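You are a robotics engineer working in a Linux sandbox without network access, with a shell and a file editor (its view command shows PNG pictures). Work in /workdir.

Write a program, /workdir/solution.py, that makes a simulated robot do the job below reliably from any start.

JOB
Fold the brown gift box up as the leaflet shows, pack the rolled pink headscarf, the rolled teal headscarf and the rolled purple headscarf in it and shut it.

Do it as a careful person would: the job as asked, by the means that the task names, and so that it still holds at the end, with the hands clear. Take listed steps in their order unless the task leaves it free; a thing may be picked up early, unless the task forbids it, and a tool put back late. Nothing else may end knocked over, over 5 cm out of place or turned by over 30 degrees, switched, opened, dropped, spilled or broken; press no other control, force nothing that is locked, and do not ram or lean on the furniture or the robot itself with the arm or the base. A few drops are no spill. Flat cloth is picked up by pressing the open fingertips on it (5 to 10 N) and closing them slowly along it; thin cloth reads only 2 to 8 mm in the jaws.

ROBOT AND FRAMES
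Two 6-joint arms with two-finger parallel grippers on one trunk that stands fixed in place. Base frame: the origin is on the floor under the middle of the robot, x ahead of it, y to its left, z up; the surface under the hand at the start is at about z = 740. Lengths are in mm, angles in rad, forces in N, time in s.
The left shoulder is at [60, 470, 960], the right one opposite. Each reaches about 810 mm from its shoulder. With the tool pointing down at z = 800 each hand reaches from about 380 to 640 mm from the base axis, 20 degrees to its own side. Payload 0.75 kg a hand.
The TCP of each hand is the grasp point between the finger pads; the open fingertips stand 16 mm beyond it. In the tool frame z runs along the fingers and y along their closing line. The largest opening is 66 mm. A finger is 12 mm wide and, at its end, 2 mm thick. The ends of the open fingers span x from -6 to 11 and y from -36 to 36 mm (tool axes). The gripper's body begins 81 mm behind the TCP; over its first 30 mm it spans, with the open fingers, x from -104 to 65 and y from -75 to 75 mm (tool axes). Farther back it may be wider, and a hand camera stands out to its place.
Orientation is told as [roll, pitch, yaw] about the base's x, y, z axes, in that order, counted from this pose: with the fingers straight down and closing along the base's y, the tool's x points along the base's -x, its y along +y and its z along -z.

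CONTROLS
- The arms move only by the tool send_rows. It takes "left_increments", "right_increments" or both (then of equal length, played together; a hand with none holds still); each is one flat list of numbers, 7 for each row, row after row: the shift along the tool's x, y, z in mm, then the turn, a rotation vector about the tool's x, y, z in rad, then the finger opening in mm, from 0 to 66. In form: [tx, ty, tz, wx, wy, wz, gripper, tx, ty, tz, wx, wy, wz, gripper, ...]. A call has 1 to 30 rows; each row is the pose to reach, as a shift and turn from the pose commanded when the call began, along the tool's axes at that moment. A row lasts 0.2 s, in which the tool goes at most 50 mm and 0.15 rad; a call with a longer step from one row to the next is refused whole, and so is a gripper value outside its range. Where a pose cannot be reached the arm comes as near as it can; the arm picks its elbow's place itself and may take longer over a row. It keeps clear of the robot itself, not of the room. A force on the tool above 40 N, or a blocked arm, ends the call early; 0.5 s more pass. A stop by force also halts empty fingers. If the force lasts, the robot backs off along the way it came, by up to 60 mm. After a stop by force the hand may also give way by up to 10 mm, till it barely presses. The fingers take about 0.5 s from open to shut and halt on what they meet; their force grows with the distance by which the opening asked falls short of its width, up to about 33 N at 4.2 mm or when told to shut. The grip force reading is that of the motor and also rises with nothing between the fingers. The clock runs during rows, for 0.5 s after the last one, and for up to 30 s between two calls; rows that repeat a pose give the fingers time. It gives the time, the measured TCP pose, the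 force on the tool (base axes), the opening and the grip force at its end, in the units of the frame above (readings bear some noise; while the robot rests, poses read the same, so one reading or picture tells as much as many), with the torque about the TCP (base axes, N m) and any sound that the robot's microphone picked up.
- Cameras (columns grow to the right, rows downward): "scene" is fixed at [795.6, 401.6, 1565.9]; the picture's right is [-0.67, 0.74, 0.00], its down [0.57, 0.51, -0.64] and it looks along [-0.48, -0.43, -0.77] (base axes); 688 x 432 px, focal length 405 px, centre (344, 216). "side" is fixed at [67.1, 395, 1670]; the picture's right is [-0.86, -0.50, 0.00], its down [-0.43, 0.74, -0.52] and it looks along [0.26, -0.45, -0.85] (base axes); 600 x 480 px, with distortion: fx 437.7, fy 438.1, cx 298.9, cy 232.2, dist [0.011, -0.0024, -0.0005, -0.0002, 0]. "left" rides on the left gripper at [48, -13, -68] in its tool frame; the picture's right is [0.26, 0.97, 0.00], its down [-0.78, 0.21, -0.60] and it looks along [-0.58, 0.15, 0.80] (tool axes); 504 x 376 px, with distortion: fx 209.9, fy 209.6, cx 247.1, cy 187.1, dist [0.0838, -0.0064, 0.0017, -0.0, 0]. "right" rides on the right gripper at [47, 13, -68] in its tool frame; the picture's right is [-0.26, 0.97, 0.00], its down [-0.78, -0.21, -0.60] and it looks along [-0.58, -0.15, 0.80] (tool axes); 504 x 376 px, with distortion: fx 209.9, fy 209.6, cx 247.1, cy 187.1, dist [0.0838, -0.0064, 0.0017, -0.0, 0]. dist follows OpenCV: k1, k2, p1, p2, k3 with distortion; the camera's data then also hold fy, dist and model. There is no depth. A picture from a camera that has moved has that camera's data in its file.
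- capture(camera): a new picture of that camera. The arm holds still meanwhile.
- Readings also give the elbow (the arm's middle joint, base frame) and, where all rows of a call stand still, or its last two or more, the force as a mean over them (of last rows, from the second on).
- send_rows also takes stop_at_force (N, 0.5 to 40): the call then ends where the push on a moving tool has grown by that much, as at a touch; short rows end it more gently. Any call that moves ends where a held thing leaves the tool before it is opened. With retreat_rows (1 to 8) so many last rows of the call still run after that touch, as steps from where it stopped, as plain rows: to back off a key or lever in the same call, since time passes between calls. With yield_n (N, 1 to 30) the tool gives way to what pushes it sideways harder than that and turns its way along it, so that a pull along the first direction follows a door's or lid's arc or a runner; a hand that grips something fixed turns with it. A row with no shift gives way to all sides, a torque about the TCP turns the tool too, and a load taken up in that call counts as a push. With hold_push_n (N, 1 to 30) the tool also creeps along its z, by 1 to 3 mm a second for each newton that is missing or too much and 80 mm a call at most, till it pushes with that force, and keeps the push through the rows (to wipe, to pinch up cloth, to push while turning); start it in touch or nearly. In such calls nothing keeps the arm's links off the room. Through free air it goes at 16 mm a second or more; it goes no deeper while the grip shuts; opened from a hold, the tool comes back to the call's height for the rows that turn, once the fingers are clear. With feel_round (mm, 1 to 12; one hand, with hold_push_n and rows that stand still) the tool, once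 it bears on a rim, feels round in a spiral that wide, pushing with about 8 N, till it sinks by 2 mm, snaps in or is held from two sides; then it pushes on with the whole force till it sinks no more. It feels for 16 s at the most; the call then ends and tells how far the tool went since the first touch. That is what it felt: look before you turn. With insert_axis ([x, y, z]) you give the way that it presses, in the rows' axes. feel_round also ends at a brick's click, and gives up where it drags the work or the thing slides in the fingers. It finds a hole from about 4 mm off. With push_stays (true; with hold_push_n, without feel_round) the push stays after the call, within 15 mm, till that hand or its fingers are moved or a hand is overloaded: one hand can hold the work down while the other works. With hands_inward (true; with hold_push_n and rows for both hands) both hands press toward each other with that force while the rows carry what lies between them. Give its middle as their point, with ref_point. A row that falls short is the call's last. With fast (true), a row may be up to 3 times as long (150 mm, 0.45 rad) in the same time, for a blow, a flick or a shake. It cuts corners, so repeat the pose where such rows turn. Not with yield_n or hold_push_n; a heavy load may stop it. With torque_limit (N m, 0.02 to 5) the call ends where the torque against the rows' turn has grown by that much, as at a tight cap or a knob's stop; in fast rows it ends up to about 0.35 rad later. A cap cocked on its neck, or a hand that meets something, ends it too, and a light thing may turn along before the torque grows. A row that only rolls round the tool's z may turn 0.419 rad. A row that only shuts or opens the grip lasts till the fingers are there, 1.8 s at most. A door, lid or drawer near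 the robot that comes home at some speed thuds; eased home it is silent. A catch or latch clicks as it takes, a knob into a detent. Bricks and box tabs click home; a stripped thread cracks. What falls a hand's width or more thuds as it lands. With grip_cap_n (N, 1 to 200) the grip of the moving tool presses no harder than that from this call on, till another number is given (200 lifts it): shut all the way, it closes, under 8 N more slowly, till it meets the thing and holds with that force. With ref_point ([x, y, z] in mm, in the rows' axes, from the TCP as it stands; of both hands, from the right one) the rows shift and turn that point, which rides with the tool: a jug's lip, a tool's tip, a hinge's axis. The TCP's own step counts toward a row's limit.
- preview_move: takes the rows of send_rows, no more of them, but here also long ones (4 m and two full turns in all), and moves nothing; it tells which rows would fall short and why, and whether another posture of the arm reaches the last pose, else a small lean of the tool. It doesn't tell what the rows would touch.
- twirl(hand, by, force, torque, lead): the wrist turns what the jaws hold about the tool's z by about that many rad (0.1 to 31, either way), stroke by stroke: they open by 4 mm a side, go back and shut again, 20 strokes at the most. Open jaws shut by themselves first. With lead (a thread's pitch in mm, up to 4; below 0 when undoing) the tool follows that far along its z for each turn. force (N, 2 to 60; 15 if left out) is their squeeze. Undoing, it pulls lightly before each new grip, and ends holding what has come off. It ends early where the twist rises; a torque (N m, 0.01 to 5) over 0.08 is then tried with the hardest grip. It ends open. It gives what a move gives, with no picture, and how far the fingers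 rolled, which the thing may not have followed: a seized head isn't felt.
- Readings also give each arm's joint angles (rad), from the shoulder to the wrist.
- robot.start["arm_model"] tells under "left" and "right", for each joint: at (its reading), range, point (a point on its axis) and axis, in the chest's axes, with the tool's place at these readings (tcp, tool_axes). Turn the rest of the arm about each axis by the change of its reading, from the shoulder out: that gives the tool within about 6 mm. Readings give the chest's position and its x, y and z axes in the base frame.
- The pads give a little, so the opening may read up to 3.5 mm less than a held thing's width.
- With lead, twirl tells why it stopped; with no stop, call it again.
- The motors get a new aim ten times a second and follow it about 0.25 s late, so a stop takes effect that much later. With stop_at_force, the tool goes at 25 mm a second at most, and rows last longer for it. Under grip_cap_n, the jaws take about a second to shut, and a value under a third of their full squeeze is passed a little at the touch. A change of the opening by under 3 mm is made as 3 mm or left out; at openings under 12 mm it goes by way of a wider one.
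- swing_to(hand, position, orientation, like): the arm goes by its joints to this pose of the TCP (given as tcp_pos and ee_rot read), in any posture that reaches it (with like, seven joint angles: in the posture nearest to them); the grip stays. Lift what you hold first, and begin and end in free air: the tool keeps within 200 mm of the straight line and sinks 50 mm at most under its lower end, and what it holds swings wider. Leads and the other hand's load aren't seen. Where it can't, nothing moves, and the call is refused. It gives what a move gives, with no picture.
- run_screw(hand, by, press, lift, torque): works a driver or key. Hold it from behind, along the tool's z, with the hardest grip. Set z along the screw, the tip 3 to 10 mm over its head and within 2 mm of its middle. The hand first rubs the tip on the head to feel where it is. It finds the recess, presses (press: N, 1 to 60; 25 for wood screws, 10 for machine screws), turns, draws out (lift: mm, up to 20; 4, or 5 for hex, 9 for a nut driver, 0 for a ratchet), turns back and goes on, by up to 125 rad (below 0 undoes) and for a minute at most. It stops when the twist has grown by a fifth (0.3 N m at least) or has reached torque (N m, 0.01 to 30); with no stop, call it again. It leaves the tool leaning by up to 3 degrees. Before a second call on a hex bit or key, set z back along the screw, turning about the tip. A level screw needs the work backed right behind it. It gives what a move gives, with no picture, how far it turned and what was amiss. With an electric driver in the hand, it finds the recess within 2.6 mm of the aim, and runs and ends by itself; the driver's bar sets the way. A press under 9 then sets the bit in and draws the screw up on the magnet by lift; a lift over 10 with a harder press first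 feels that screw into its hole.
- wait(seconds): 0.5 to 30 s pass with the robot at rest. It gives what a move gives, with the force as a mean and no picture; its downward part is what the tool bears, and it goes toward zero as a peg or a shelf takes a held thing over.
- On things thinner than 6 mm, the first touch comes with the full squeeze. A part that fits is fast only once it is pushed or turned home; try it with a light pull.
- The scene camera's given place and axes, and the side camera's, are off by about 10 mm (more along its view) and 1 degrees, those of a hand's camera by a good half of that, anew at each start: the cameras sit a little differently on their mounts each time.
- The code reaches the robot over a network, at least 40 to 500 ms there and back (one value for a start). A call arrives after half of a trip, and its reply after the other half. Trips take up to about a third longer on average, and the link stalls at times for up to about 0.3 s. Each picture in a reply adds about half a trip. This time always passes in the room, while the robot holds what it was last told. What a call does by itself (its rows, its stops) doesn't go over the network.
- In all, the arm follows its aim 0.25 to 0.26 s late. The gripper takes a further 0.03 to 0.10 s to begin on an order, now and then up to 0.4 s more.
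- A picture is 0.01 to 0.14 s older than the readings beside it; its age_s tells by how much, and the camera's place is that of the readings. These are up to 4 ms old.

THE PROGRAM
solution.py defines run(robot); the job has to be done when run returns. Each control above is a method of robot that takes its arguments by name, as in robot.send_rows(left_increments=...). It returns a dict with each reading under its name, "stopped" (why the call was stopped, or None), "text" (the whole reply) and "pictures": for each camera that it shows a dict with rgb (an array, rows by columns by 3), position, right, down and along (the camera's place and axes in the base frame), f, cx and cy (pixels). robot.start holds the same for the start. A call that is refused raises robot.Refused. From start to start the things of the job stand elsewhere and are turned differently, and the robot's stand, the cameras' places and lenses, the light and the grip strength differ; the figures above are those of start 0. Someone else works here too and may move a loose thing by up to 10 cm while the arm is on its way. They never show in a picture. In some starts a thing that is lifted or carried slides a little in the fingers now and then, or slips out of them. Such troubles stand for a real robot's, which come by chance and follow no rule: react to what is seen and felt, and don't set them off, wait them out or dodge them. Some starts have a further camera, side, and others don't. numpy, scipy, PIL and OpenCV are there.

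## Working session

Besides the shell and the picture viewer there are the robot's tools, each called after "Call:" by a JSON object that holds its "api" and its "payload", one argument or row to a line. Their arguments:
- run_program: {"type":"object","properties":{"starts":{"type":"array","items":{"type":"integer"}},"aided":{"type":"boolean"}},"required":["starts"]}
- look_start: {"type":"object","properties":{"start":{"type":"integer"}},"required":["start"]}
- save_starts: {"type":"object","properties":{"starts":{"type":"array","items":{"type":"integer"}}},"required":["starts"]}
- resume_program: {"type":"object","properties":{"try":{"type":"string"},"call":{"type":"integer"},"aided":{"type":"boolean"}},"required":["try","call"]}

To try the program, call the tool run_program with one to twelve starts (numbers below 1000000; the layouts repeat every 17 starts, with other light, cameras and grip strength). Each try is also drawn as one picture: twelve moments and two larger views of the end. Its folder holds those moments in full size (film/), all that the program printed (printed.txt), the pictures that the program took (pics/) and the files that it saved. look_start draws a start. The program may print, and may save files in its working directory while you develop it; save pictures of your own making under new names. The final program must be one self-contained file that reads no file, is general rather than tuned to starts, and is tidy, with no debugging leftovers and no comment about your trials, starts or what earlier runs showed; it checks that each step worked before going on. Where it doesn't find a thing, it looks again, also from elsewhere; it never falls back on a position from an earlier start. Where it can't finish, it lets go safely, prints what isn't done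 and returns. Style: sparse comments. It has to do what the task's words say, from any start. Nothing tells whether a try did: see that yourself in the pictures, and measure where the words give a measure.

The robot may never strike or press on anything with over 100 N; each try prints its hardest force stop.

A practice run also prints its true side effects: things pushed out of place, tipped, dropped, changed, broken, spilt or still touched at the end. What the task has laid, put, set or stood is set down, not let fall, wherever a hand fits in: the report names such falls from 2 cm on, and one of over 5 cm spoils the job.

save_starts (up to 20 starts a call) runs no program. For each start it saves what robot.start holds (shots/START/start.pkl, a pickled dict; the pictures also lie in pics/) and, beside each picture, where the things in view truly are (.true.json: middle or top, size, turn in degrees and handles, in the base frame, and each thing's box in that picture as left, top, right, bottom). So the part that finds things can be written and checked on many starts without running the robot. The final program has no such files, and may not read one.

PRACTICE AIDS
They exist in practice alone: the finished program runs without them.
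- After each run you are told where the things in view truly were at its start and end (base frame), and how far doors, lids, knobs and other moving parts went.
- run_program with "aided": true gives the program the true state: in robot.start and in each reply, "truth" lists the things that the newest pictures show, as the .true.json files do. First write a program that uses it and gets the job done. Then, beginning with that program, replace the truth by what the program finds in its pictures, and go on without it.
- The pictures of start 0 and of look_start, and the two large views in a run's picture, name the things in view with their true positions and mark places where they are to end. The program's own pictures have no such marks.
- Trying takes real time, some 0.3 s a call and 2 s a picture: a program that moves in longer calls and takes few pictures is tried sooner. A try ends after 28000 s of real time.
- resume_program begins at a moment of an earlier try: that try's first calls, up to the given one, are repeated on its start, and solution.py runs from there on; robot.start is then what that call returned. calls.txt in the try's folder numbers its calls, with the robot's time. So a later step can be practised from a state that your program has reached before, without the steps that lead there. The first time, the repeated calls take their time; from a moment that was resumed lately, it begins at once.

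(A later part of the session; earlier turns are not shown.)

Call:
{"api": "look_start", "payload": {
  "start": 4
}}

```text
time: 0.0
left_tcp_pos: [279.4, 76.0, 1058.4]
left_ee_rot: [0.021, 0.01, -0.005]
left_force: [-0.1, 0.2, 0.3]
left_ft_torque: [-0.04, 0.0, 0.01]
left_width: 66.1
left_grip_force: 0.0
left_joint angles: [1.063, 0.347, 0.0, 1.103, 0.0, 1.717, 1.058]
left_elbow: [137.0, 332.0, 1222.0]
right_tcp_pos: [345.6, -235.2, 1067.9]
right_ee_rot: [-0.014, 0.018, 0.002]
right_force: [-0.5, 0.4, -0.5]
right_ft_torque: [-0.02, 0.0, -0.01]
right_width: 66.1
right_grip_force: 0.1
right_joint angles: [0.688, 0.051, 0.0, 1.485, 0.002, 1.628, 0.684]
right_elbow: [116.9, -423.0, 1257.0]
chest position: [-0.1, -0.1, 960.2]
chest axes: [[1.0, -0.0002, 0.0], [0.0002, 1.0, 0.0], [0.0, 0.0, 1.0]]
pictures: runs/002_start4/pics/000_scene.png, runs/002_start4/pics/000_right.png, runs/002_start4/pics/000_left.png, runs/002_start4/pics/000_side.png
```

```bash
cd /workdir; grep -h -o '{"name": "leaflet"[^}]*}' shots/*/pics/*.true.json; python3 -c "
from PIL import Image
ims=[Image.open(f'shots/{i}/pics/000_{c}.png') for i in [4,12,14,3] for c in ['left','right']]
M=Image.new('RGB',(504*4,376*2))
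for j,im in enumerate(ims): M.paste(im,((j%4)*504,(j//4)*376))
M.save('/tmp/m.png')
"
```

```text
{"name": "leaflet", "centre": [588.0, -29.0, 873.0], "size": [420.0, 193.0, 265.0], "yaw": -92.0, "tilt": 0, "foot_top_z": [740.0, 1005.0], "box": [-28, 123, 277, 393]}
{"name": "leaflet", "centre": [588.0, -29.0, 873.0], "size": [420.0, 193.0, 265.0], "yaw": -92.0, "tilt": 0, "foot_top_z": [740.0, 1005.0], "box": [268, 98, 520, 370]}
{"name": "leaflet", "centre": [588.0, -29.0, 873.0], "size": [420.0, 193.0, 265.0], "yaw": -92.0, "tilt": 0, "foot_top_z": [740.0, 1005.0], "box": [426, 135, 631, 405]}
{"name": "leaflet", "centre": [588.0, -29.0, 873.0], "size": [420.0, 193.0, 265.0], "yaw": -92.0, "tilt": 0, "foot_top_z": [740.0, 1005.0], "box": [366, -9, 613, 286]}
{"name": "leaflet", "centre": [621.0, -90.0, 873.0], "size": [420.0, 193.0, 265.0], "yaw": -72.0, "tilt": 0, "foot_top_z": [740.0, 1005.0], "box": [-28, 150, 266, 393]}
{"name": "leaflet", "centre": [621.0, -90.0, 873.0], "size": [420.0, 193.0, 265.0], "yaw": -72.0, "tilt": 0, "foot_top_z": [740.0, 1005.0], "box": [271, 68, 523, 393]}
{"name": "leaflet", "centre": [621.0, -90.0, 873.0], "size": [420.0, 193.0, 265.0], "yaw": -72.0, "tilt": 0, "foot_top_z": [740.0, 1005.0], "box": [32, 228, 320, 432]}
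{"name": "leaflet", "centre": [621.0, -90.0, 873.0], "size": [420.0, 193.0, 265.0], "yaw": -72.0, "tilt": 0, "foot_top_z": [740.0, 1005.0], "box": [318, 115, 477, 296]}
```

View /tmp/m.png

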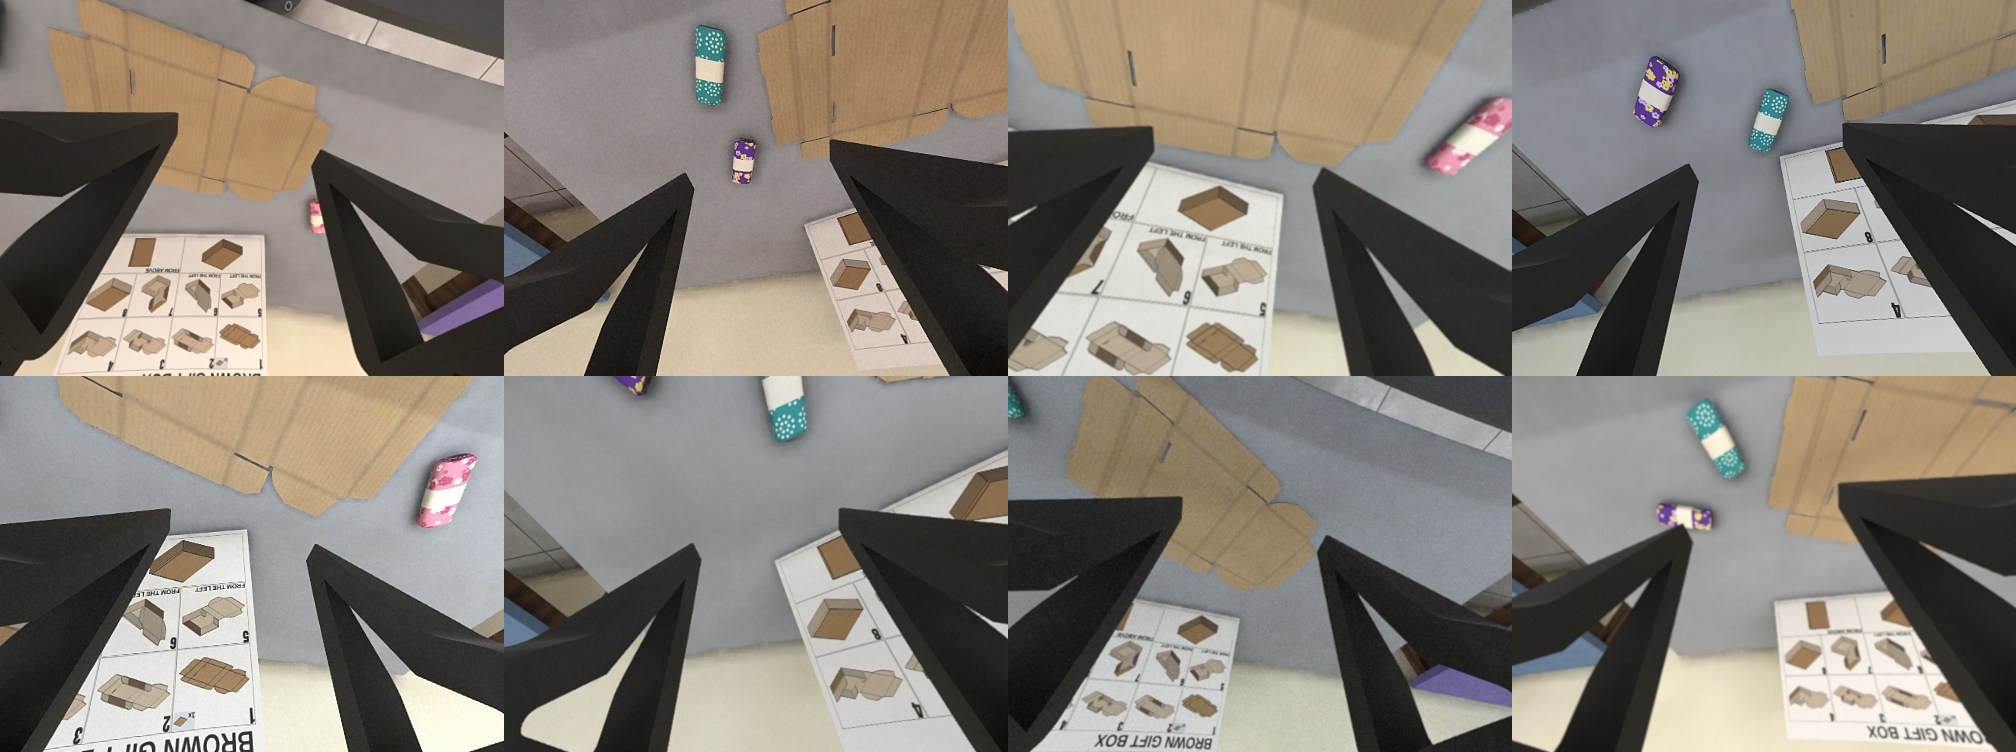

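```bash
mkdir -p /workdir/dev && cd /workdir && cat > dev/base0.py <<'E'
import numpy as np, cv2, pickle
from scipy.spatial.transform import Rotation as Rot
np.set_printoptions(precision=2,suppress=True,linewidth=160)
R0=np.diag([-1.,1,-1])
def rpy(r,p,y): return Rot.from_euler('xyz',[r,p,y]).as_matrix()@R0
def to_rpy(R): return Rot.from_matrix(R@R0).as_euler('xyz')
class Bot:
    def __init__(s,robot):
        s.r=robot; s.last=robot.start
        s.cmd={h:s.meas(h) for h in('left','right')}
        s.g={h:s.last[h+'_width'] for h in('left','right')}
        s.g={h:min(66,max(0,v)) for h,v in s.g.items()}
    def meas(s,h): return np.array(s.last[h+'_tcp_pos'],float),rpy(*s.last[h+'_ee_rot'])
    def move(s,h,p,R=None,g=None,v=40,w=0.12,hold=0,**kw):
        p0,Ra=s.cmd[h]; p=np.array(p,float); R=Ra if R is None else R
        g=s.g[h] if g is None else g
        rv=Rot.from_matrix(Ra.T@R).as_rotvec()
        n=int(max(1,np.ceil(np.linalg.norm(p-p0)/v),np.ceil(np.linalg.norm(rv)/w)))
        P=[(p0+(p-p0)*k/n,Ra@Rot.from_rotvec(rv*k/n).as_matrix()) for k in range(1,n+1)]
        P+=[P[-1]]*hold
        for i in range(0,len(P),30):
            pc,Rc=s.cmd[h]; rows=[]
            for q,Q in P[i:i+30]: rows+=list(Rc.T@(q-pc))+list(Rot.from_matrix(Rc.T@Q).as_rotvec())+[g]
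            s.last=s.r.send_rows(**{h+'_increments':[float(x) for x in rows]},**kw)
            s.cmd[h]=P[i:i+30][-1]
            if s.last['stopped']: print('STOP',s.last['stopped']);break
        s.g[h]=g
        m=s.meas(h)
        print(h,'cmd',p,to_rpy(R),'meas',m[0],to_rpy(m[1]),'F',s.last[h+'_force'])
        return s.last
E
cat dev/base0.py > solution.py; cat >> solution.py <<'E'
def run(robot):
    b=Bot(robot)
    print(robot.start['text'])
    r=b.move('right',[330,-330,1050],rpy(0,0,0))
    print(r['text']); print(r.keys(), r['pictures'].keys())
    for y in (80,-30,-130):
        for z in (960,):
            r=b.move('left',[430,y,z],rpy(0,-0.75,0))
            r=robot.capture(camera='left')
            print(r['text'])
    r=b.move('left',[440,-30,900],rpy(0,-0.6,0))
    r=robot.capture(camera='left')
    r=b.move('left',[330,100,1000],rpy(0,0,0))
    r=robot.capture(camera='left')
E
```

```text
(no output)
```

Call:
{"api": "run_program", "payload": {
  "starts": [12],
  "aided": true
}}

```text
start 12: the program ran to its end; ended at 12 s after 11 calls; force stops 0; side effects: none; picture: runs/003_start12/film.png
truly, at the start (base frame, mm): brown gift box middle [310.0, 6.0, 741.0], turned 4.0 degrees; rolled pink headscarf middle [338.0, 391.0, 752.0], turned 83.0 degrees; brown gift box inside top [310.0, 7.0, 743.0], turned 4.0 degrees; rolled teal headscarf middle [415.0, -241.0, 752.0], turned -125.0 degrees; rolled purple headscarf middle [325.0, -401.0, 752.0], turned 40.0 degrees; brown gift box back wall middle [303.0, 101.0, 741.0], turned to -0.0 degrees (shut 90.0, open 0.0); brown gift box right back ear middle [423.0, 109.0, 741.0], turned to 0.0 degrees (shut 90.0, open 0.0); brown gift box right side middle [430.0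, 14.0, 741.0], turned to 0.0 degrees (shut 90.0, open 0.0); brown gift box lid middle [297.0, 191.0, 741.0], turned to -0.0 degrees (shut 90.0, open 0.0); brown gift box right lid wing middle [407.0, 202.0, 741.0], turned to 0.0 degrees (shut 90.0, open 0.0); brown gift box left back ear middle [183.0, 92.0, 741.0], turned to 0.0 degrees (shut 90.0, open 0.0); brown gift box left side middle [190.0, -3.0, 741.0], turned to 0.0 degrees (shut 90.0, open 0.0); brown gift box front wall middle [317.0, -90.0, 741.0], turned to -0.0 degrees (shut 90.0, open 0.0); brown gift box left lid wing middle [187.0, 187.0, 741.0], turned to 0.0 degrees (shut 90.0, open 0.0); brown gift box right front ear middle [437.0, -83.0, 741.0], turned to -0.0 degrees (shut 90.0, open 0.0); leaflet middle [588.0, -29.0, 873.0], turned -92.0 degrees
truly, at the end (base frame, mm): brown gift box middle [310.0, 6.0, 741.0], turned 4.0 degrees; rolled pink headscarf middle [338.0, 391.0, 752.0], turned 83.0 degrees; brown gift box inside top [310.0, 7.0, 743.0], turned 4.0 degrees; rolled teal headscarf middle [415.0, -241.0, 752.0], turned -125.0 degrees; rolled purple headscarf middle [325.0, -401.0, 752.0], turned 40.0 degrees; brown gift box lid middle [297.0, 191.0, 741.0], turned to -0.0 degrees (shut 90.0, open 0.0); brown gift box back wall middle [303.0, 101.0, 741.0], turned to -0.0 degrees (shut 90.0, open 0.0); brown gift box right lid wing middle [407.0, 202.0, 741.0], turned to 0.0 degrees (shut 90.0, open 0.0); brown gift box right back ear middle [423.0, 109.0, 741.0], turned to 0.0 degrees (shut 90.0, open 0.0); brown gift box lid flap middle [291.0, 277.0, 741.0], turned to 0.0 degrees (shut 90.0, open 0.0); brown gift box left lid wing middle [187.0, 187.0, 741.0], turned to 0.0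 degrees (shut 90.0, open 0.0); brown gift box left back ear middle [183.0, 92.0, 741.0], turned to 0.0 degrees (shut 90.0, open 0.0); brown gift box right side middle [430.0, 14.0, 741.0], turned to 0.0 degrees (shut 90.0, open 0.0); brown gift box left side middle [190.0, -3.0, 741.0], turned to 0.0 degrees (shut 90.0, open 0.0); brown gift box front wall middle [317.0, -90.0, 741.0], turned to -0.0 degrees (shut 90.0, open 0.0); brown gift box inner wall middle [320.0, -144.0, 741.0], turned to -0.0 degrees (shut 90.0, open 0.0)
truly, parts that move: brown gift box back wall turns from 90 (shut) to 0 (open) degrees: -0 at the start, -0 to -0 on the way, -0 at the end; brown gift box right back ear turns from 90 (shut) to 0 (open) degrees: 0 at the start, 0 to 0 on the way, 0 at the end; brown gift box right side turns from 90 (shut) to 0 (open) degrees: 0 at the start, 0 to 0 on the way, 0 at the end; brown gift box lid turns from 90 (shut) to 0 (open) degrees: -0 at the start, -0 to -0 on the way, -0 at the end; brown gift box right lid wing turns from 90 (shut) to 0 (open) degrees: 0 at the start, 0 to 0 on the way, 0 at the end; brown gift box left back ear turns from 90 (shut) to 0 (open) degrees: 0 at the start, 0 to 0 on the way, 0 at the end; brown gift box left side turns from 90 (shut) to 0 (open) degrees: 0 at the start, 0 to 0 on the way, 0 at the end; brown gift box front wall turns from 90 (shut) to 0 (open) degrees: -0 at the start, -0 to -0 on the way, -0 at the end
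time: 0.0
left_tcp_pos: [342.0, 87.2, 979.2]
left_ee_rot: [0.02, 0.014, -0.003]
left_force: [0.6, -0.6, 0.6]
left_ft_torque: [-0.03, -0.03, 0.02]
left_width: 66.1
left_grip_force: 0.1
left_joint angles: [0.935, 0.44, 0.0, 1.222, 0.0, 1.503, 0.93]
left_elbow: [167.9, 324.1, 1206.0]
right_tcp_pos: [353.9, -222.4, 1050.5]
right_ee_rot: [-0.014, 0.016, 0.001]
right_force: [-0.5, -0.2, 0.0]
right_ft_torque: [0.01, 0.0, 0.0]
right_width: 66.1
right_grip_force: 0.1
right_joint angles: [0.7, 0.098, 0.0, 1.482, 0.0, 1.583, 0.698]
right_elbow: [126.9, -412.9, 1253.0]
chest position: [0.1, 0.1, 960.0]
chest axes: [[1.0, -0.0002, 0.0], [0.0002, 1.0, 0.0], [0.0, 0.0, 1.0]]
right cmd [ 330. -330. 1050.] [0. 0. 0.] meas [ 332.5 -327.  1048.1] [-0. -0. -0.] F [1.7, 1.6, 0.5]
time: 1.3
left_tcp_pos: [342.0, 87.2, 979.1]
left_ee_rot: [0.017, 0.014, -0.003]
left_force: [0.7, -1.0, 0.1]
left_ft_torque: [0.04, 0.03, 0.02]
left_width: 66.1
left_grip_force: 0.1
left_joint angles: [0.935, 0.44, 0.0, 1.223, 0.0, 1.503, 0.93]
left_elbow: [167.9, 324.1, 1206.0]
right_tcp_pos: [332.5, -327.0, 1048.1]
right_ee_rot: [0.0, -0.002, -0.005]
right_force: [1.7, 1.6, 0.5]
right_ft_torque: [0.05, 0.01, -0.05]
right_width: 66.1
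right_grip_force: 0.0
right_joint angles: [0.483, -0.169, 0.0, 1.799, 0.0, 1.51, 0.487]
right_elbow: [66.8, -466.1, 1266.1]
right joints allow a turn about the tool's z of: [2.443, -3.491]
chest position: [0.1, 0.1, 960.0]
chest axes: [[1.0, 0.0, 0.0], [0.0, 1.0, 0.0], [0.0, 0.0, 1.0]]
dict_keys(['stopped', 'text', 'time', 'left_tcp_pos', 'left_ee_rot', 'left_force', 'left_ft_torque', 'left_width', 'left_grip_force', 'left_joint angles', 'left_elbow', 'right_tcp_pos', 'right_ee_rot', 'right_force', 'right_ft_torque', 'right_width', 'right_grip_force', 'right_joint angles', 'right_elbow', "right joints allow a turn about the tool's z of", 'chest position', 'chest axes', 'truth', 'pictures']) dict_keys([])
left cmd [430.  80. 960.] [ 0.   -0.75  0.  ] meas [432.1  80.9 964.3] [-0.01 -0.74  0.02] F [0.9, 0.4, 1.5]
taken
left cmd [430. -30. 960.] [ 0.   -0.75  0.  ] meas [431.2 -28.9 960.9] [-0.   -0.75  0.01] F [-2.3, 5.4, -0.6]
taken
left cmd [ 430. -130.  960.] [ 0.   -0.75  0.  ] meas [431.6 -67.4 961. ] [ 0.   -0.75  0.  ] F [-1.0, 2.3, 0.8]
taken
left cmd [440. -30. 900.] [ 0.  -0.6  0. ] meas [441.3  31.4 891.9] [ 0.02 -0.6  -0.01] F [1.9, -4.6, -1.6]
left cmd [ 330.  100. 1000.] [0. 0. 0.] meas [330.8 160.4 997.2] [-0.   -0.01  0.  ] F [1.6, -2.3, 0.4]
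```

```bash
cd /workdir; ls runs/003_start12 runs/003_start12/pics; cat runs/003_start12/calls.txt | cut -c1-200; python3 -c "
from PIL import Image
import glob
fs=sorted(glob.glob('runs/003_start12/pics/*left.png'))[1:5]
M=Image.new('RGB',(1008*2,752*2))
for j,f in enumerate(fs): M.paste(Image.open(f).rotate(180).resize((1008,752),Image.LANCZOS),((j%2)*1008,(j//2)*752))
M.save('/tmp/m.png')
"
```

```text
runs/003_start12:
calls.txt
film
film.png
pics
printed.txt
solution.py

runs/003_start12/pics:
000_left.json
000_left.png
000_right.json
000_right.png
000_scene.json
000_scene.png
000_side.json
000_side.png
003_left.json
003_left.png
006_left.json
006_left.png
008_left.json
008_left.png
010_left.json
010_left.png
013_left.json
013_left.png
1 1.3 s send_rows
2 3.5 s send_rows
3 3.8 s capture
4 5.4 s send_rows
5 5.6 s capture
6 7.0 s send_rows
7 7.3 s capture
8 9.2 s send_rows
9 9.4 s capture
10 11.4 s send_rows
11 11.7 s capture
```

View /tmp/m.png

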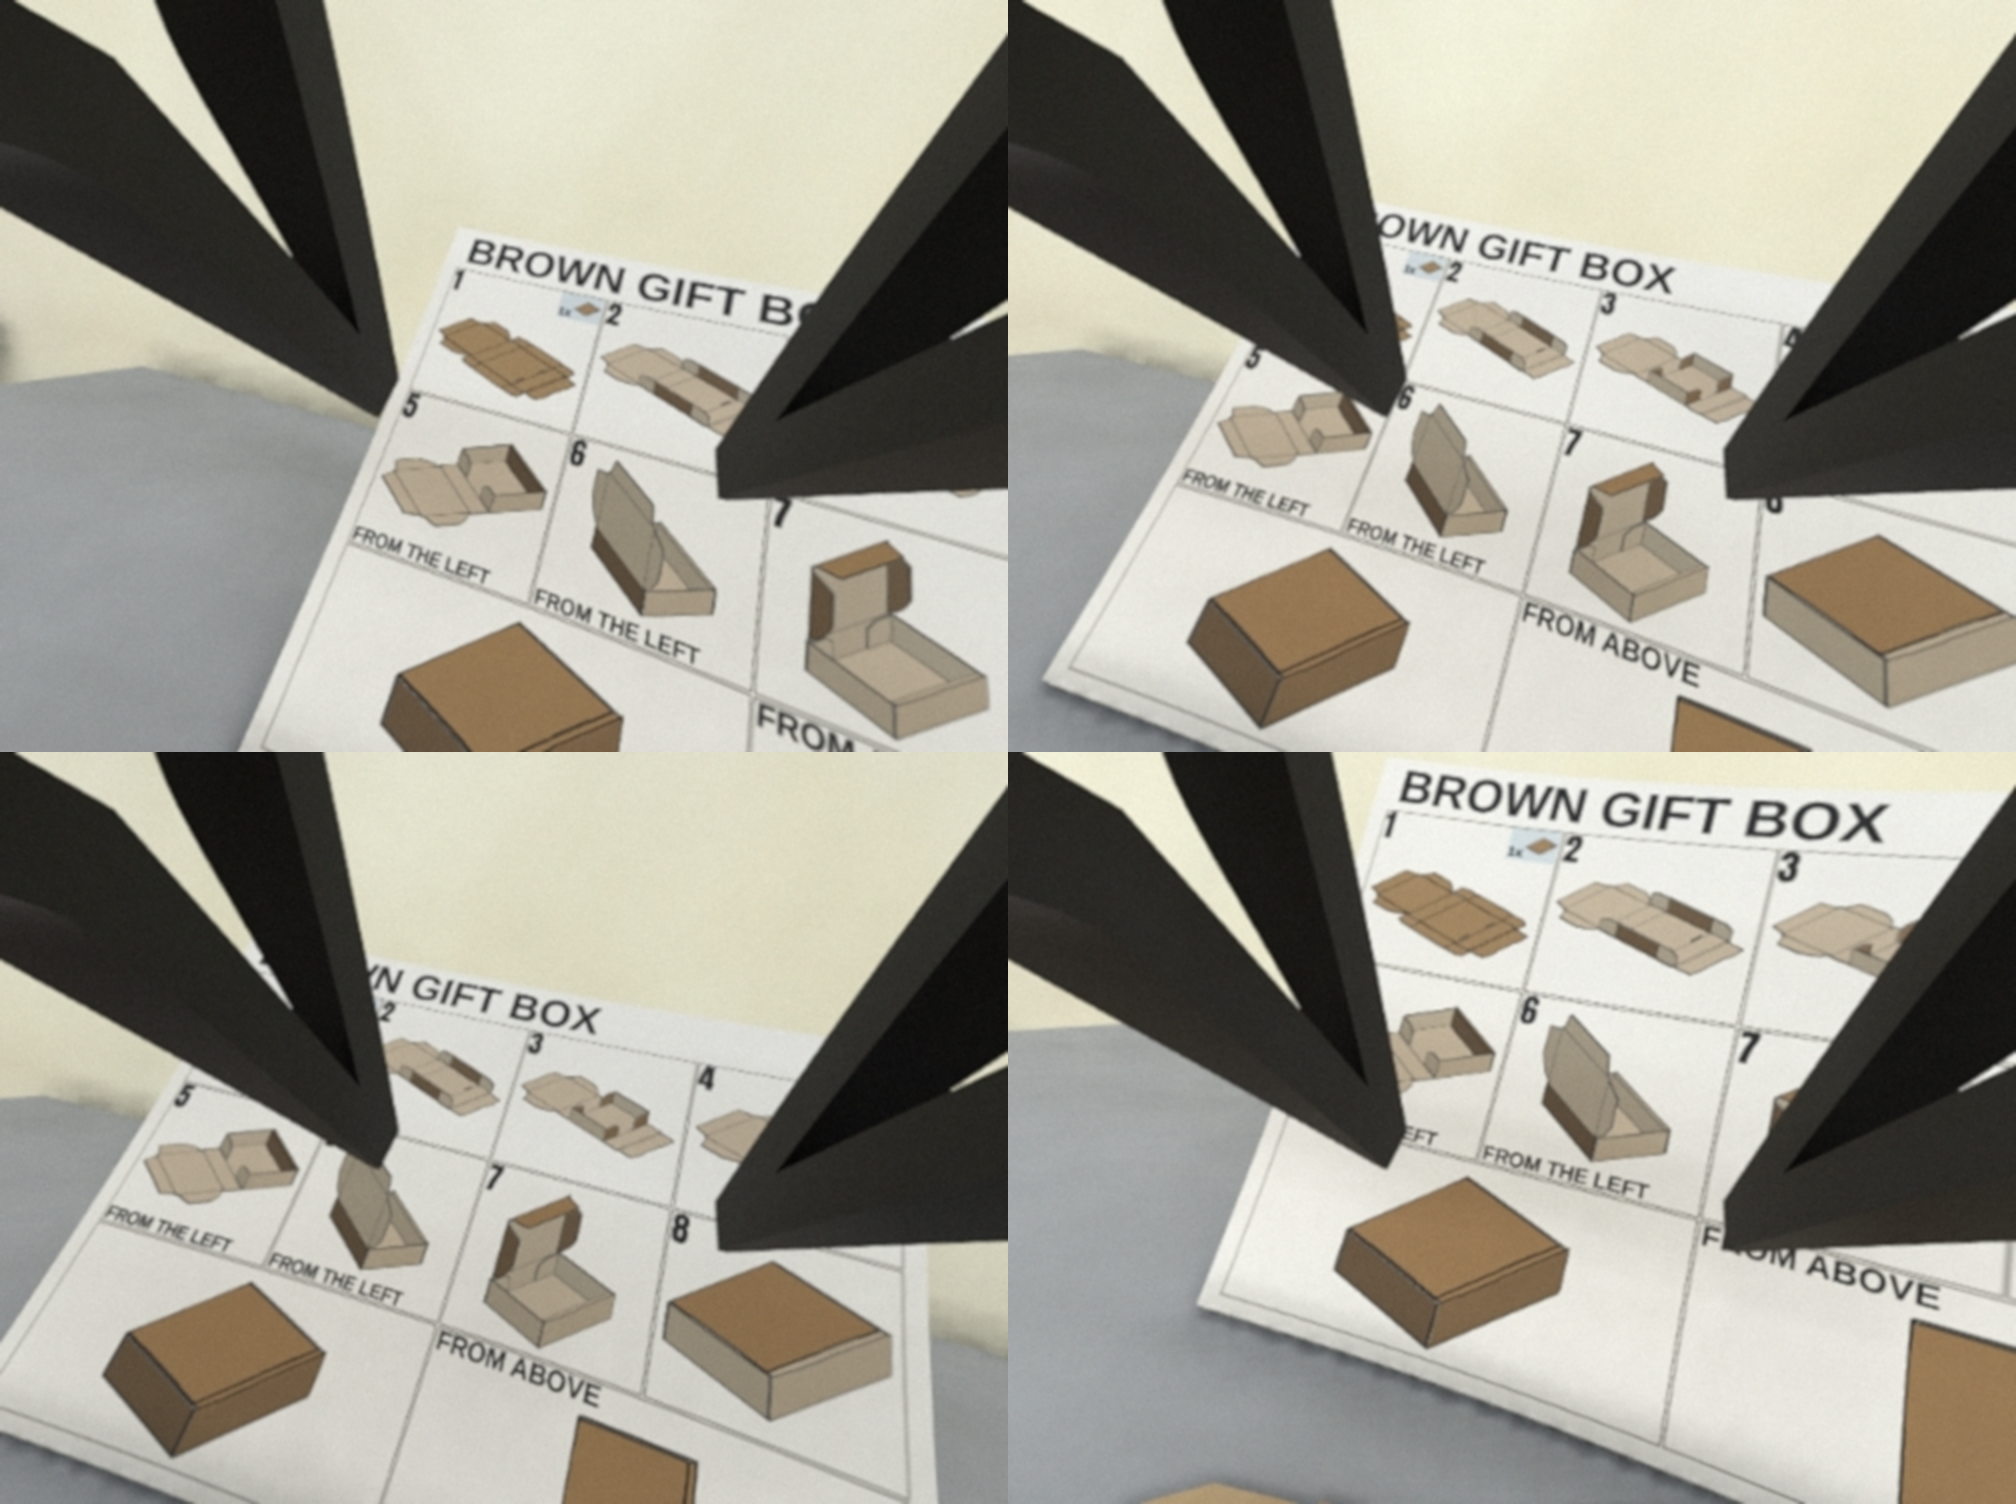

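```bash
cd /workdir
cat dev/base0.py > solution.py; cat >> solution.py <<'E'
def run(robot):
    b=Bot(robot)
    r=b.move('right',[300,-330,1000],rpy(0,0,0))
    for p in ([290,190,900],[290,60,900],[330,200,830],[220,200,830],[350,70,830],[200,70,830]):
        r=b.move('left',p,rpy(0,0.45,0),g=66)
        r=robot.capture(camera='left')
    b.move('left',[300,250,950],rpy(0,0,0))
    for p in ([290,-100,900],[330,-100,830],[200,-100,830],[270,-130,790]):
        r=b.move('right',p,rpy(0,0.45,0),g=66)
        r=robot.capture(camera='right')
    b.move('right',[300,-200,950],rpy(0,0,0))
    for g in (66,40,20,0):
        b.move('left',[300,250,950],g=g,hold=3);b.move('right',[300,-200,950],g=g,hold=3)
        robot.capture(camera='left');robot.capture(camera='right')
    b.move('left',[300,90,900],rpy(0,0,0),g=30)
    b.move('right',[300,-60,900],rpy(0,-0.9,1.57),g=66)
    robot.capture(camera='right')
    b.move('left',[300,90,900],rpy(0,0,-1.57),g=30)
    robot.capture(camera='right')
    r=b.move('right',[300,-160,1000],rpy(0,0,0),g=66)
    r=b.move('right',[600,-60,1000]);print(r['text'])
E
```

```text
(no output)
```

Call:
{"api": "run_program", "payload": {
  "starts": [4],
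  "aided": true
}}

```text
start 4: the program ran to its end; ended at 46 s after 46 calls; force stops 0; side effects: none; picture: runs/004_start4/film.png
truly, at the start (base frame, mm): brown gift box middle [401.0, -42.0, 741.0], turned 0.0 degrees; rolled pink headscarf middle [529.0, 325.0, 752.0], turned 117.0 degrees; brown gift box inside top [401.0, -40.0, 743.0], turned 0.0 degrees; rolled teal headscarf middle [333.0, -296.0, 752.0], turned -114.0 degrees; rolled purple headscarf middle [509.0, -291.0, 752.0], turned -111.0 degrees; brown gift box left back ear middle [280.0, 53.0, 741.0], turned to 0.0 degrees (shut 90.0, open 0.0); brown gift box left lid wing middle [290.0, 147.0, 741.0], turned to 0.0 degrees (shut 90.0, open 0.0); brown gift box inner wall middle [401.0, -192.0, 741.0], turned to -0.0 degrees (shut 90.0, open 0.0); brown gift box wall top middle [401.0, -165.0, 741.0], turned to -0.0 degrees (shut 90.0, open 0.0); brown gift box left side middle [280.0, -42.0, 741.0], turned to 0.0 degrees (shut 90.0, open 0.0); brown gift box front wall middle [401.0, -137.0, 741.0], turned to -0.0 degrees (shut 90.0, open 0.0); brown gift box back wall middle [401.0, 54.0, 741.0], turned to -0.0 degrees (shut 90.0, open 0.0); brown gift box left front ear middle [281.0, -139.0, 741.0], turned to -0.0 degrees (shut 90.0, open 0.0); brown gift box lid middle [400.0, 145.0, 741.0], turned to -0.0 degrees (shut 90.0, open 0.0); brown gift box lid flap middle [400.0, 231.0, 741.0], turned to 0.0 degrees (shut 90.0, open 0.0); brown gift box right front ear middle [522.0, -139.0, 741.0], turned to -0.0 degrees (shut 90.0, open 0.0)
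truly, at the end (base frame, mm): brown gift box middle [401.0, -42.0, 741.0], turned 0.0 degrees; rolled pink headscarf middle [529.0, 325.0, 752.0], turned 117.0 degrees; brown gift box inside top [401.0, -40.0, 743.0], turned 0.0 degrees; rolled teal headscarf middle [333.0, -296.0, 752.0], turned -114.0 degrees; rolled purple headscarf middle [509.0, -291.0, 752.0], turned -111.0 degrees; brown gift box left back ear middle [280.0, 53.0, 741.0], turned to 0.0 degrees (shut 90.0, open 0.0); brown gift box left lid wing middle [290.0, 147.0, 741.0], turned to 0.0 degrees (shut 90.0, open 0.0); brown gift box back wall middle [401.0, 54.0, 741.0], turned to -0.0 degrees (shut 90.0, open 0.0); brown gift box lid middle [400.0, 145.0, 741.0], turned to -0.0 degrees (shut 90.0, open 0.0); brown gift box left side middle [280.0, -42.0, 741.0], turned to 0.0 degrees (shut 90.0, open 0.0); brown gift box lid flap middle [400.0, 231.0, 741.0], turned to 0.0 degrees (shut 90.0, open 0.0); brown gift box right lid wing middle [511.0, 148.0, 741.0], turned to 0.0 degrees (shut 90.0, open 0.0); brown gift box right back ear middle [521.0, 54.0, 741.0], turned to 0.0 degrees (shut 90.0, open 0.0); brown gift box left front ear middle [281.0, -139.0, 741.0], turned to -0.0 degrees (shut 90.0, open 0.0); brown gift box right side middle [522.0, -41.0, 741.0], turned to 0.0 degrees (shut 90.0, open 0.0); brown gift box right front ear middle [522.0, -139.0, 741.0], turned to -0.0 degrees (shut 90.0, open 0.0)
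truly, parts that move: brown gift box left back ear turns from 90 (shut) to 0 (open) degrees: 0 at the start, 0 to 0 on the way, 0 at the end; brown gift box left lid wing turns from 90 (shut) to 0 (open) degrees: 0 at the start, 0 to 0 on the way, 0 at the end; brown gift box inner wall turns from 90 (shut) to 0 (open) degrees: -0 at the start, -0 to -0 on the way, -0 at the end; brown gift box wall top turns from 90 (shut) to 0 (open) degrees: -0 at the start, -0 to -0 on the way, -0 at the end; brown gift box left side turns from 90 (shut) to 0 (open) degrees: 0 at the start, 0 to 0 on the way, 0 at the end; brown gift box front wall turns from 90 (shut) to 0 (open) degrees: -0 at the start, -0 to -0 on the way, -0 at the end; brown gift box back wall turns from 90 (shut) to 0 (open) degrees: -0 at the start, -0 to -0 on the way, -0 at the end; brown gift box left front ear turns from 90 (shut) to 0 (open) degrees: -0 at the start, -0 to -0 on the way, -0 at the end
 0.44 -0.  ] F [2.4, 3.0, -0.7]
right cmd [ 270. -130.  790.] [0.   0.45 0.  ] meas [ 269.8 -130.6  792.1] [-0.    0.44 -0.01] F [-2.5, -0.9, 1.0]
right cmd [ 300. -200.  950.] [0. 0. 0.] meas [ 301.1 -195.9  948.3] [0.   0.   0.01] F [1.7, 2.1, 0.1]
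left cmd [300. 250. 950.] [-0.  0. -0.] meas [300.6 247.6 950. ] [-0.01  0.01  0.  ] F [0.8, -0.9, -0.9]
right cmd [ 300. -200.  950.] [0. 0. 0.] meas [ 300.7 -197.9  948.6] [-0.    0.    0.01] F [1.9, 1.6, -0.5]
left cmd [300. 250. 950.] [-0.  0. -0.] meas [300.3 248.  950. ] [-0.01  0.01  0.  ] F [0.2, -1.4, -1.1]
right cmd [ 300. -200.  950.] [0. 0. 0.] meas [ 301.3 -198.9  948.4] [-0.01 -0.    0.01] F [1.1, 0.9, 0.0]
left cmd [300. 250. 950.] [-0.  0. -0.] meas [300.1 248.5 950.1] [-0.01  0.01  0.  ] F [1.0, -0.4, -1.3]
right cmd [ 300. -200.  950.] [0. 0. 0.] meas [ 300.5 -198.6  948.6] [-0.  0.  0.] F [1.1, 2.2, -0.4]
left cmd [300. 250. 950.] [-0.  0. -0.] meas [301.3 249.1 950.2] [-0.01  0.   -0.  ] F [1.9, -1.0, 0.0]
right cmd [ 300. -200.  950.] [0. 0. 0.] meas [ 300.8 -199.5  948.6] [-0.01  0.    0.  ] F [0.4, 1.4, -0.4]
left cmd [300.  90. 900.] [0. 0. 0.] meas [298.4  94.4 905.7] [0. 0. 0.] F [-1.9, 3.4, -1.2]
right cmd [300. -60. 900.] [ 0.   -0.9   1.57] meas [295.7 -62.4 899.7] [-0.01 -0.89  1.58] F [-1.7, -1.8, 1.6]
left cmd [300.  90. 900.] [ 0.    0.   -1.57] meas [300.8  90.9 902. ] [ 0.   -0.   -1.56] F [0.0, 0.6, 0.3]
right cmd [ 300. -160. 1000.] [0. 0. 0.] meas [ 296.2 -160.   998.9] [-0.   -0.01  0.01] F [-1.3, -2.1, -1.8]
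right cmd [ 600.  -60. 1000.] [ 0.  0. -0.] meas [ 473.1 -100.9  997.8] [-0.01  0.01 -0.  ] F [-2.1, -1.0, 0.6]
time: 46.3
left_tcp_pos: [300.7, 90.8, 901.8]
left_ee_rot: [0.001, -0.003, -1.562]
left_force: [-1.0, 0.4, -0.3]
left_ft_torque: [0.03, 0.04, 0.04]
left_width: 30.0
left_grip_force: 0.0
left_joint angles: [1.005, 0.394, 0.0, 1.56, 0.002, 1.183, -0.559]
left_elbow: [151.0, 325.9, 1214.2]
right_tcp_pos: [473.1, -100.9, 997.8]
right_ee_rot: [-0.012, 0.009, -0.004]
right_force: [-2.1, -1.0, 0.6]
right_ft_torque: [-0.03, -0.05, -0.05]
right_width: 65.5
right_grip_force: 0.1
right_joint angles: [0.73, 0.941, 0.0, 0.258, -0.002, 1.958, 0.731]
right_elbow: [267.0, -285.0, 1089.1]
right hand out of reach, approached as far as the arm can: row 5 (row 5: the arm is stretched; short by 17.0 mm and 0.0 rad)
right joints allow a turn about the tool's z of: [2.269, -3.665]
chest position: [-0.1, -0.1, 960.2]
chest axes: [[1.0, 0.0, 0.0], [0.0, 1.0, 0.0], [0.0, 0.0, 1.0]]
```

```bash
cd /workdir; cat > dev/mont.py <<'E'
import sys,glob
from PIL import Image,ImageDraw
# mont.py cols scale files...
c=int(sys.argv[1]);s=float(sys.argv[2]);fs=sys.argv[3:]
ims=[Image.open(f).convert('RGB') for f in fs]
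w=int(max(i.size[0] for i in ims)*s);h=int(max(i.size[1] for i in ims)*s)
M=Image.new('RGB',(w*c,h*((len(ims)+c-1)//c)))
for j,(im,f) in enumerate(zip(ims,fs)):
    im=im.resize((int(im.size[0]*s),int(im.size[1]*s)),Image.LANCZOS)
    ImageDraw.Draw(im).text((3,3),f.split('/')[-1][:-4],fill=(255,255,0))
    M.paste(im,((j%c)*w,(j//c)*h))
M.save('/tmp/m.png')
E
ls runs/004_start4/pics/*.png | xargs -n1 basename | tr '\n' ' '; python3 dev/mont.py 4 1 $(ls runs/004_start4/pics/*.png | tail -n +5)
```

```text
000_left.png 000_right.png 000_scene.png 000_side.png 003_left.png 005_left.png 008_left.png 010_left.png 012_left.png 014_left.png 018_right.png 020_right.png 022_right.png 025_right.png 029_left.png 030_right.png 034_left.png 035_right.png 038_left.png 039_right.png 043_left.png 044_right.png 048_right.png 050_right.png 
```

View /tmp/m.png

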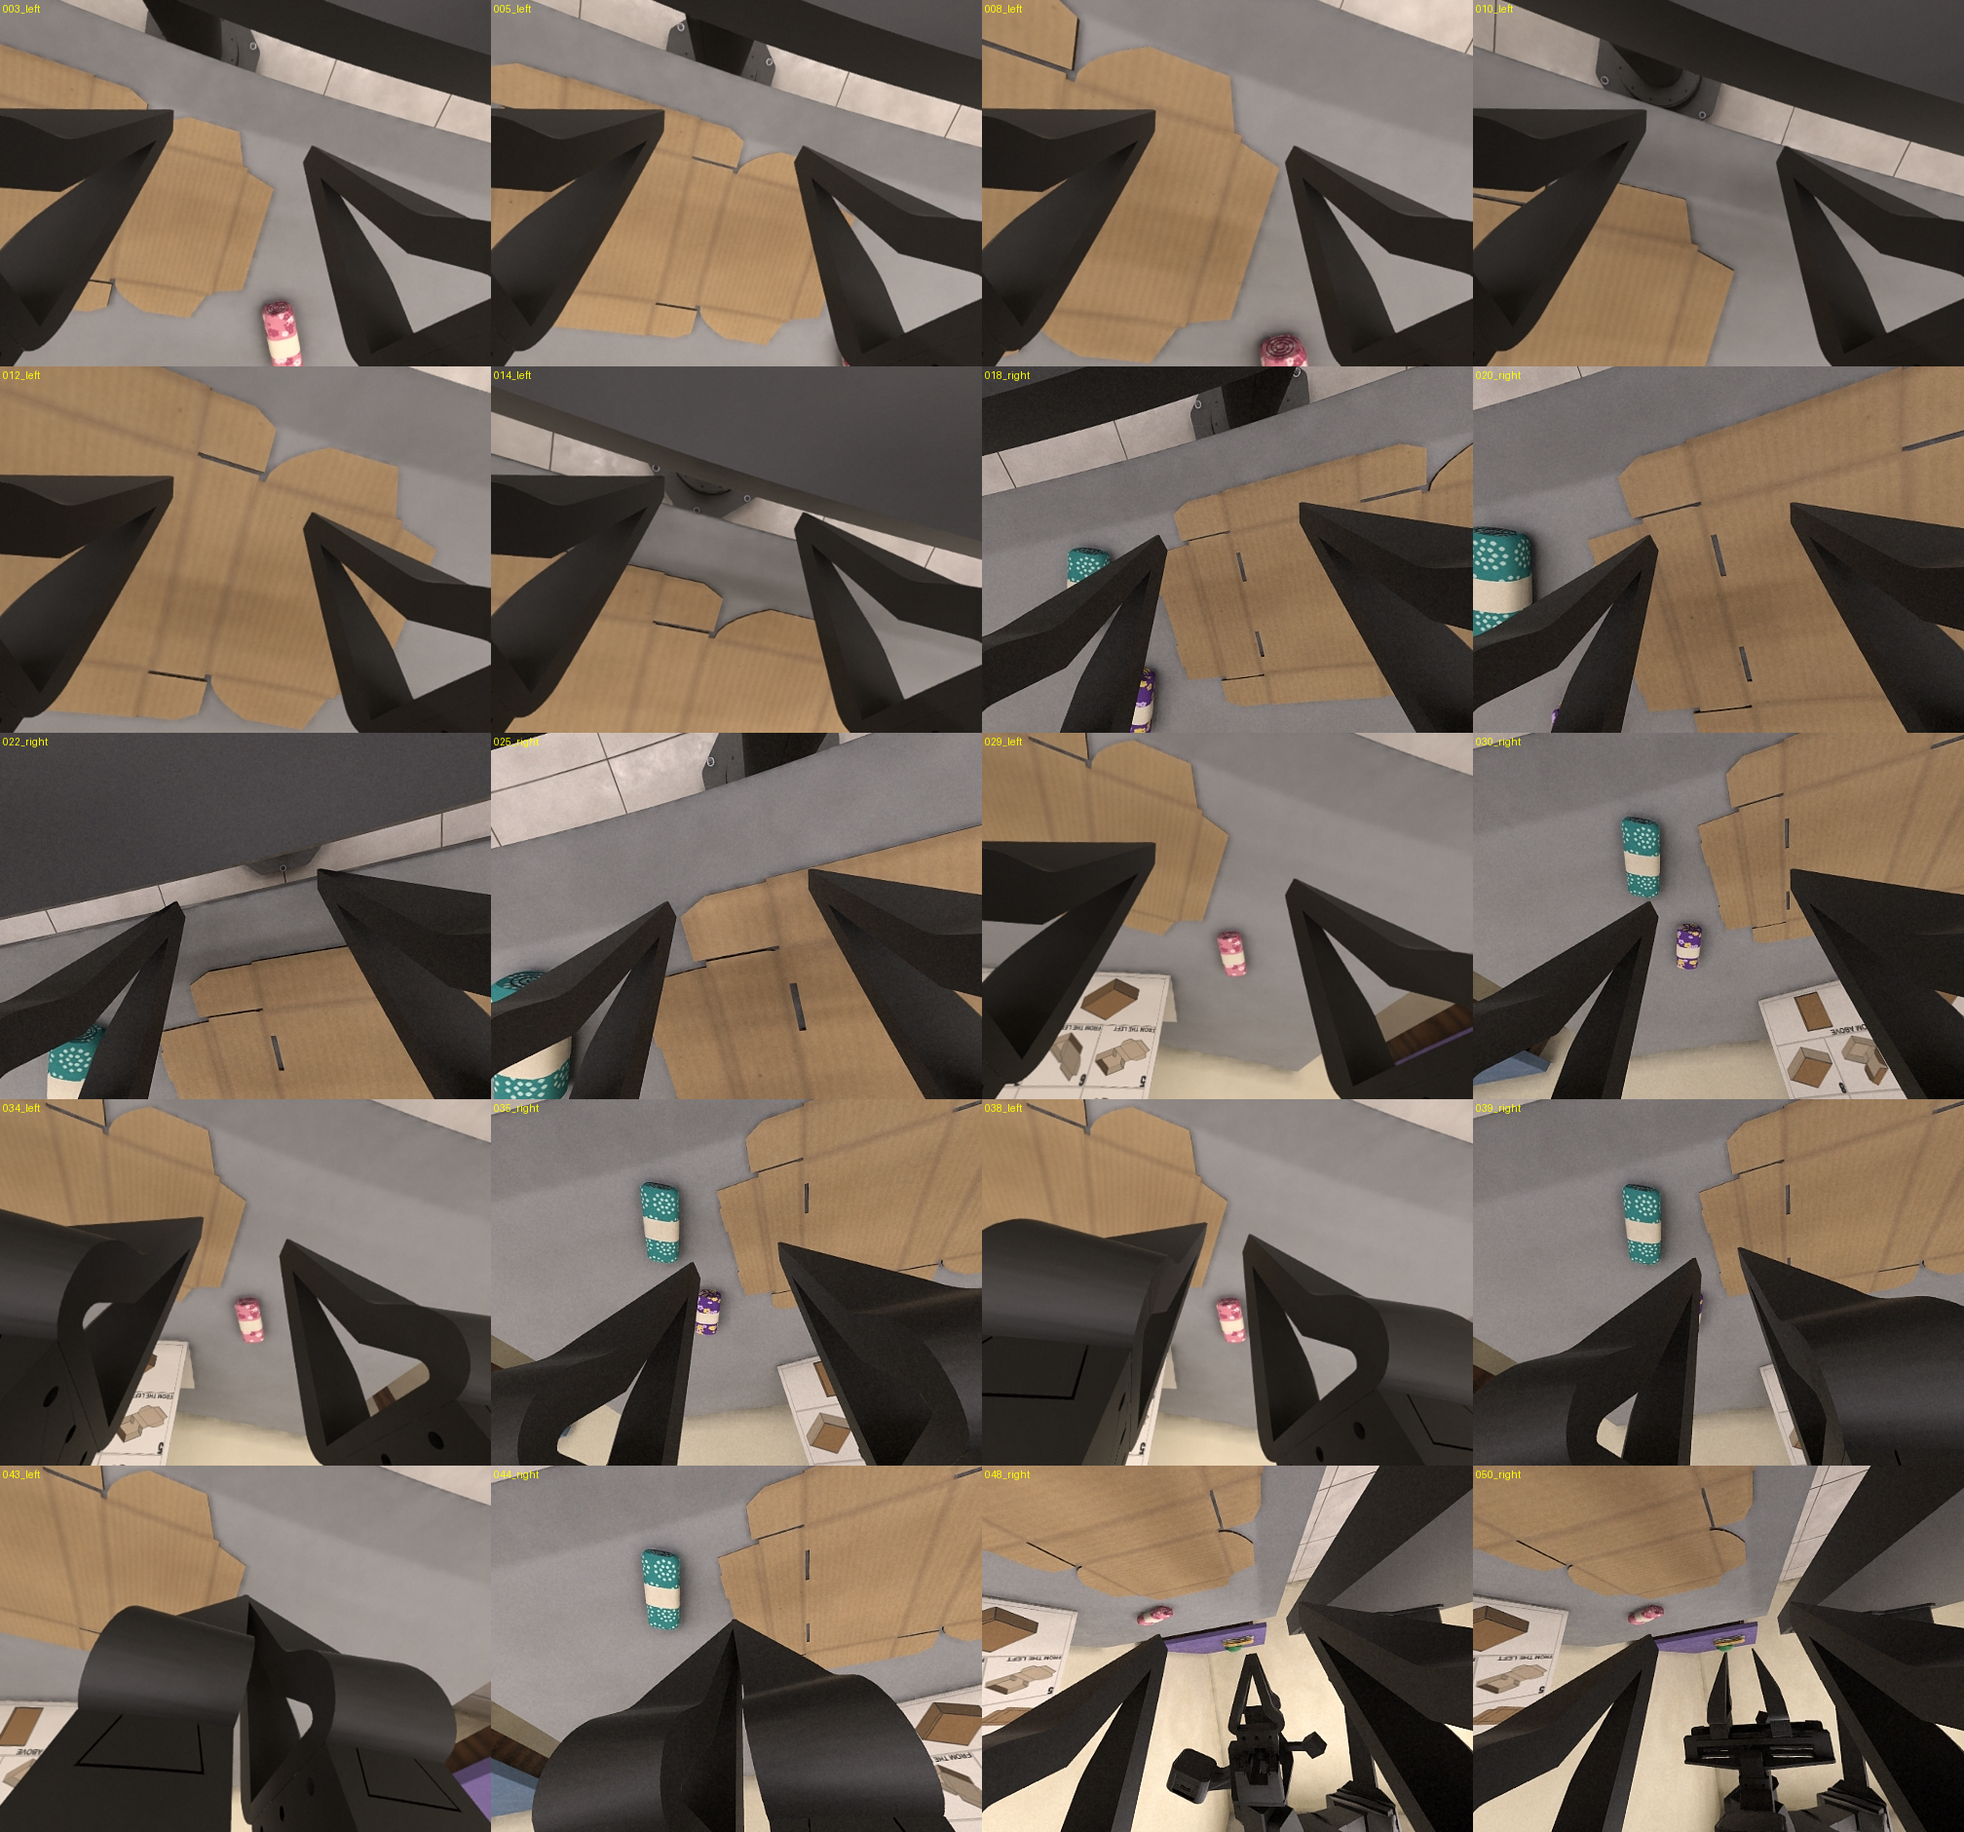

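```bash
cd /workdir; cat > dev/cam.py <<'E'
import numpy as np, cv2, json
from PIL import Image
def load(f):
    f=f[:-4] if f.endswith('.png') else f
    c=json.load(open(f+'.json'))
    for k in('position','right','down','along'): c[k]=np.array(c[k],float)
    c['rgb']=np.array(Image.open(f+'.png').convert('RGB'))
    return c
def proj(c,P):
    P=np.asarray(P,float)-c['position']
    x,y,z=P@c['right'],P@c['down'],P@c['along']
    z=np.maximum(z,1e-3);x=x/z;y=y/z
    if 'dist' in c:
        k1,k2,p1,p2,k3=c['dist'];r=np.minimum(x*x+y*y,4);s=1+k1*r+k2*r*r+k3*r**3
        x,y=x*s+2*p1*x*y+p2*(r+2*x*x),y*s+p1*(r+2*y*y)+2*p2*x*y
    return np.stack([c['cx']+c['f']*x,c['cy']+c.get('fy',c['f'])*y],-1)
E
python3 - <<'E'
import sys;sys.path.insert(0,'dev')
from cam import *
out=[]
for n in ['012_left','008_left','020_right','025_right']:
    c=load('runs/004_start4/pics/'+n)
    s=2
    ys=(np.arange(-20,310,1/s) if 'left' in n else np.arange(-200,130,1/s));xs=np.arange(-165,165,1/s)
    X,Y=np.meshgrid(xs,ys[::-1])
    uv=proj(c,np.stack([X+401,Y-42,0*X+743],-1)).astype(np.float32)
    out.append(cv2.remap(c['rgb'],uv[...,0],uv[...,1],cv2.INTER_CUBIC))
g=[cv2.resize((255*(np.array(Image.open(f'runs/004_start4/pics/{n}_right.png'))[180:376,170:366]/255.)**0.5).astype(np.uint8)[::-1],(660,660),interpolation=cv2.INTER_CUBIC) for n in('048','050')]
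Image.fromarray(np.vstack([np.hstack(out[:2]+g[:1]),np.hstack(out[2:]+g[1:])])).save('/tmp/m.png')
E
```

```text
(no output)
```

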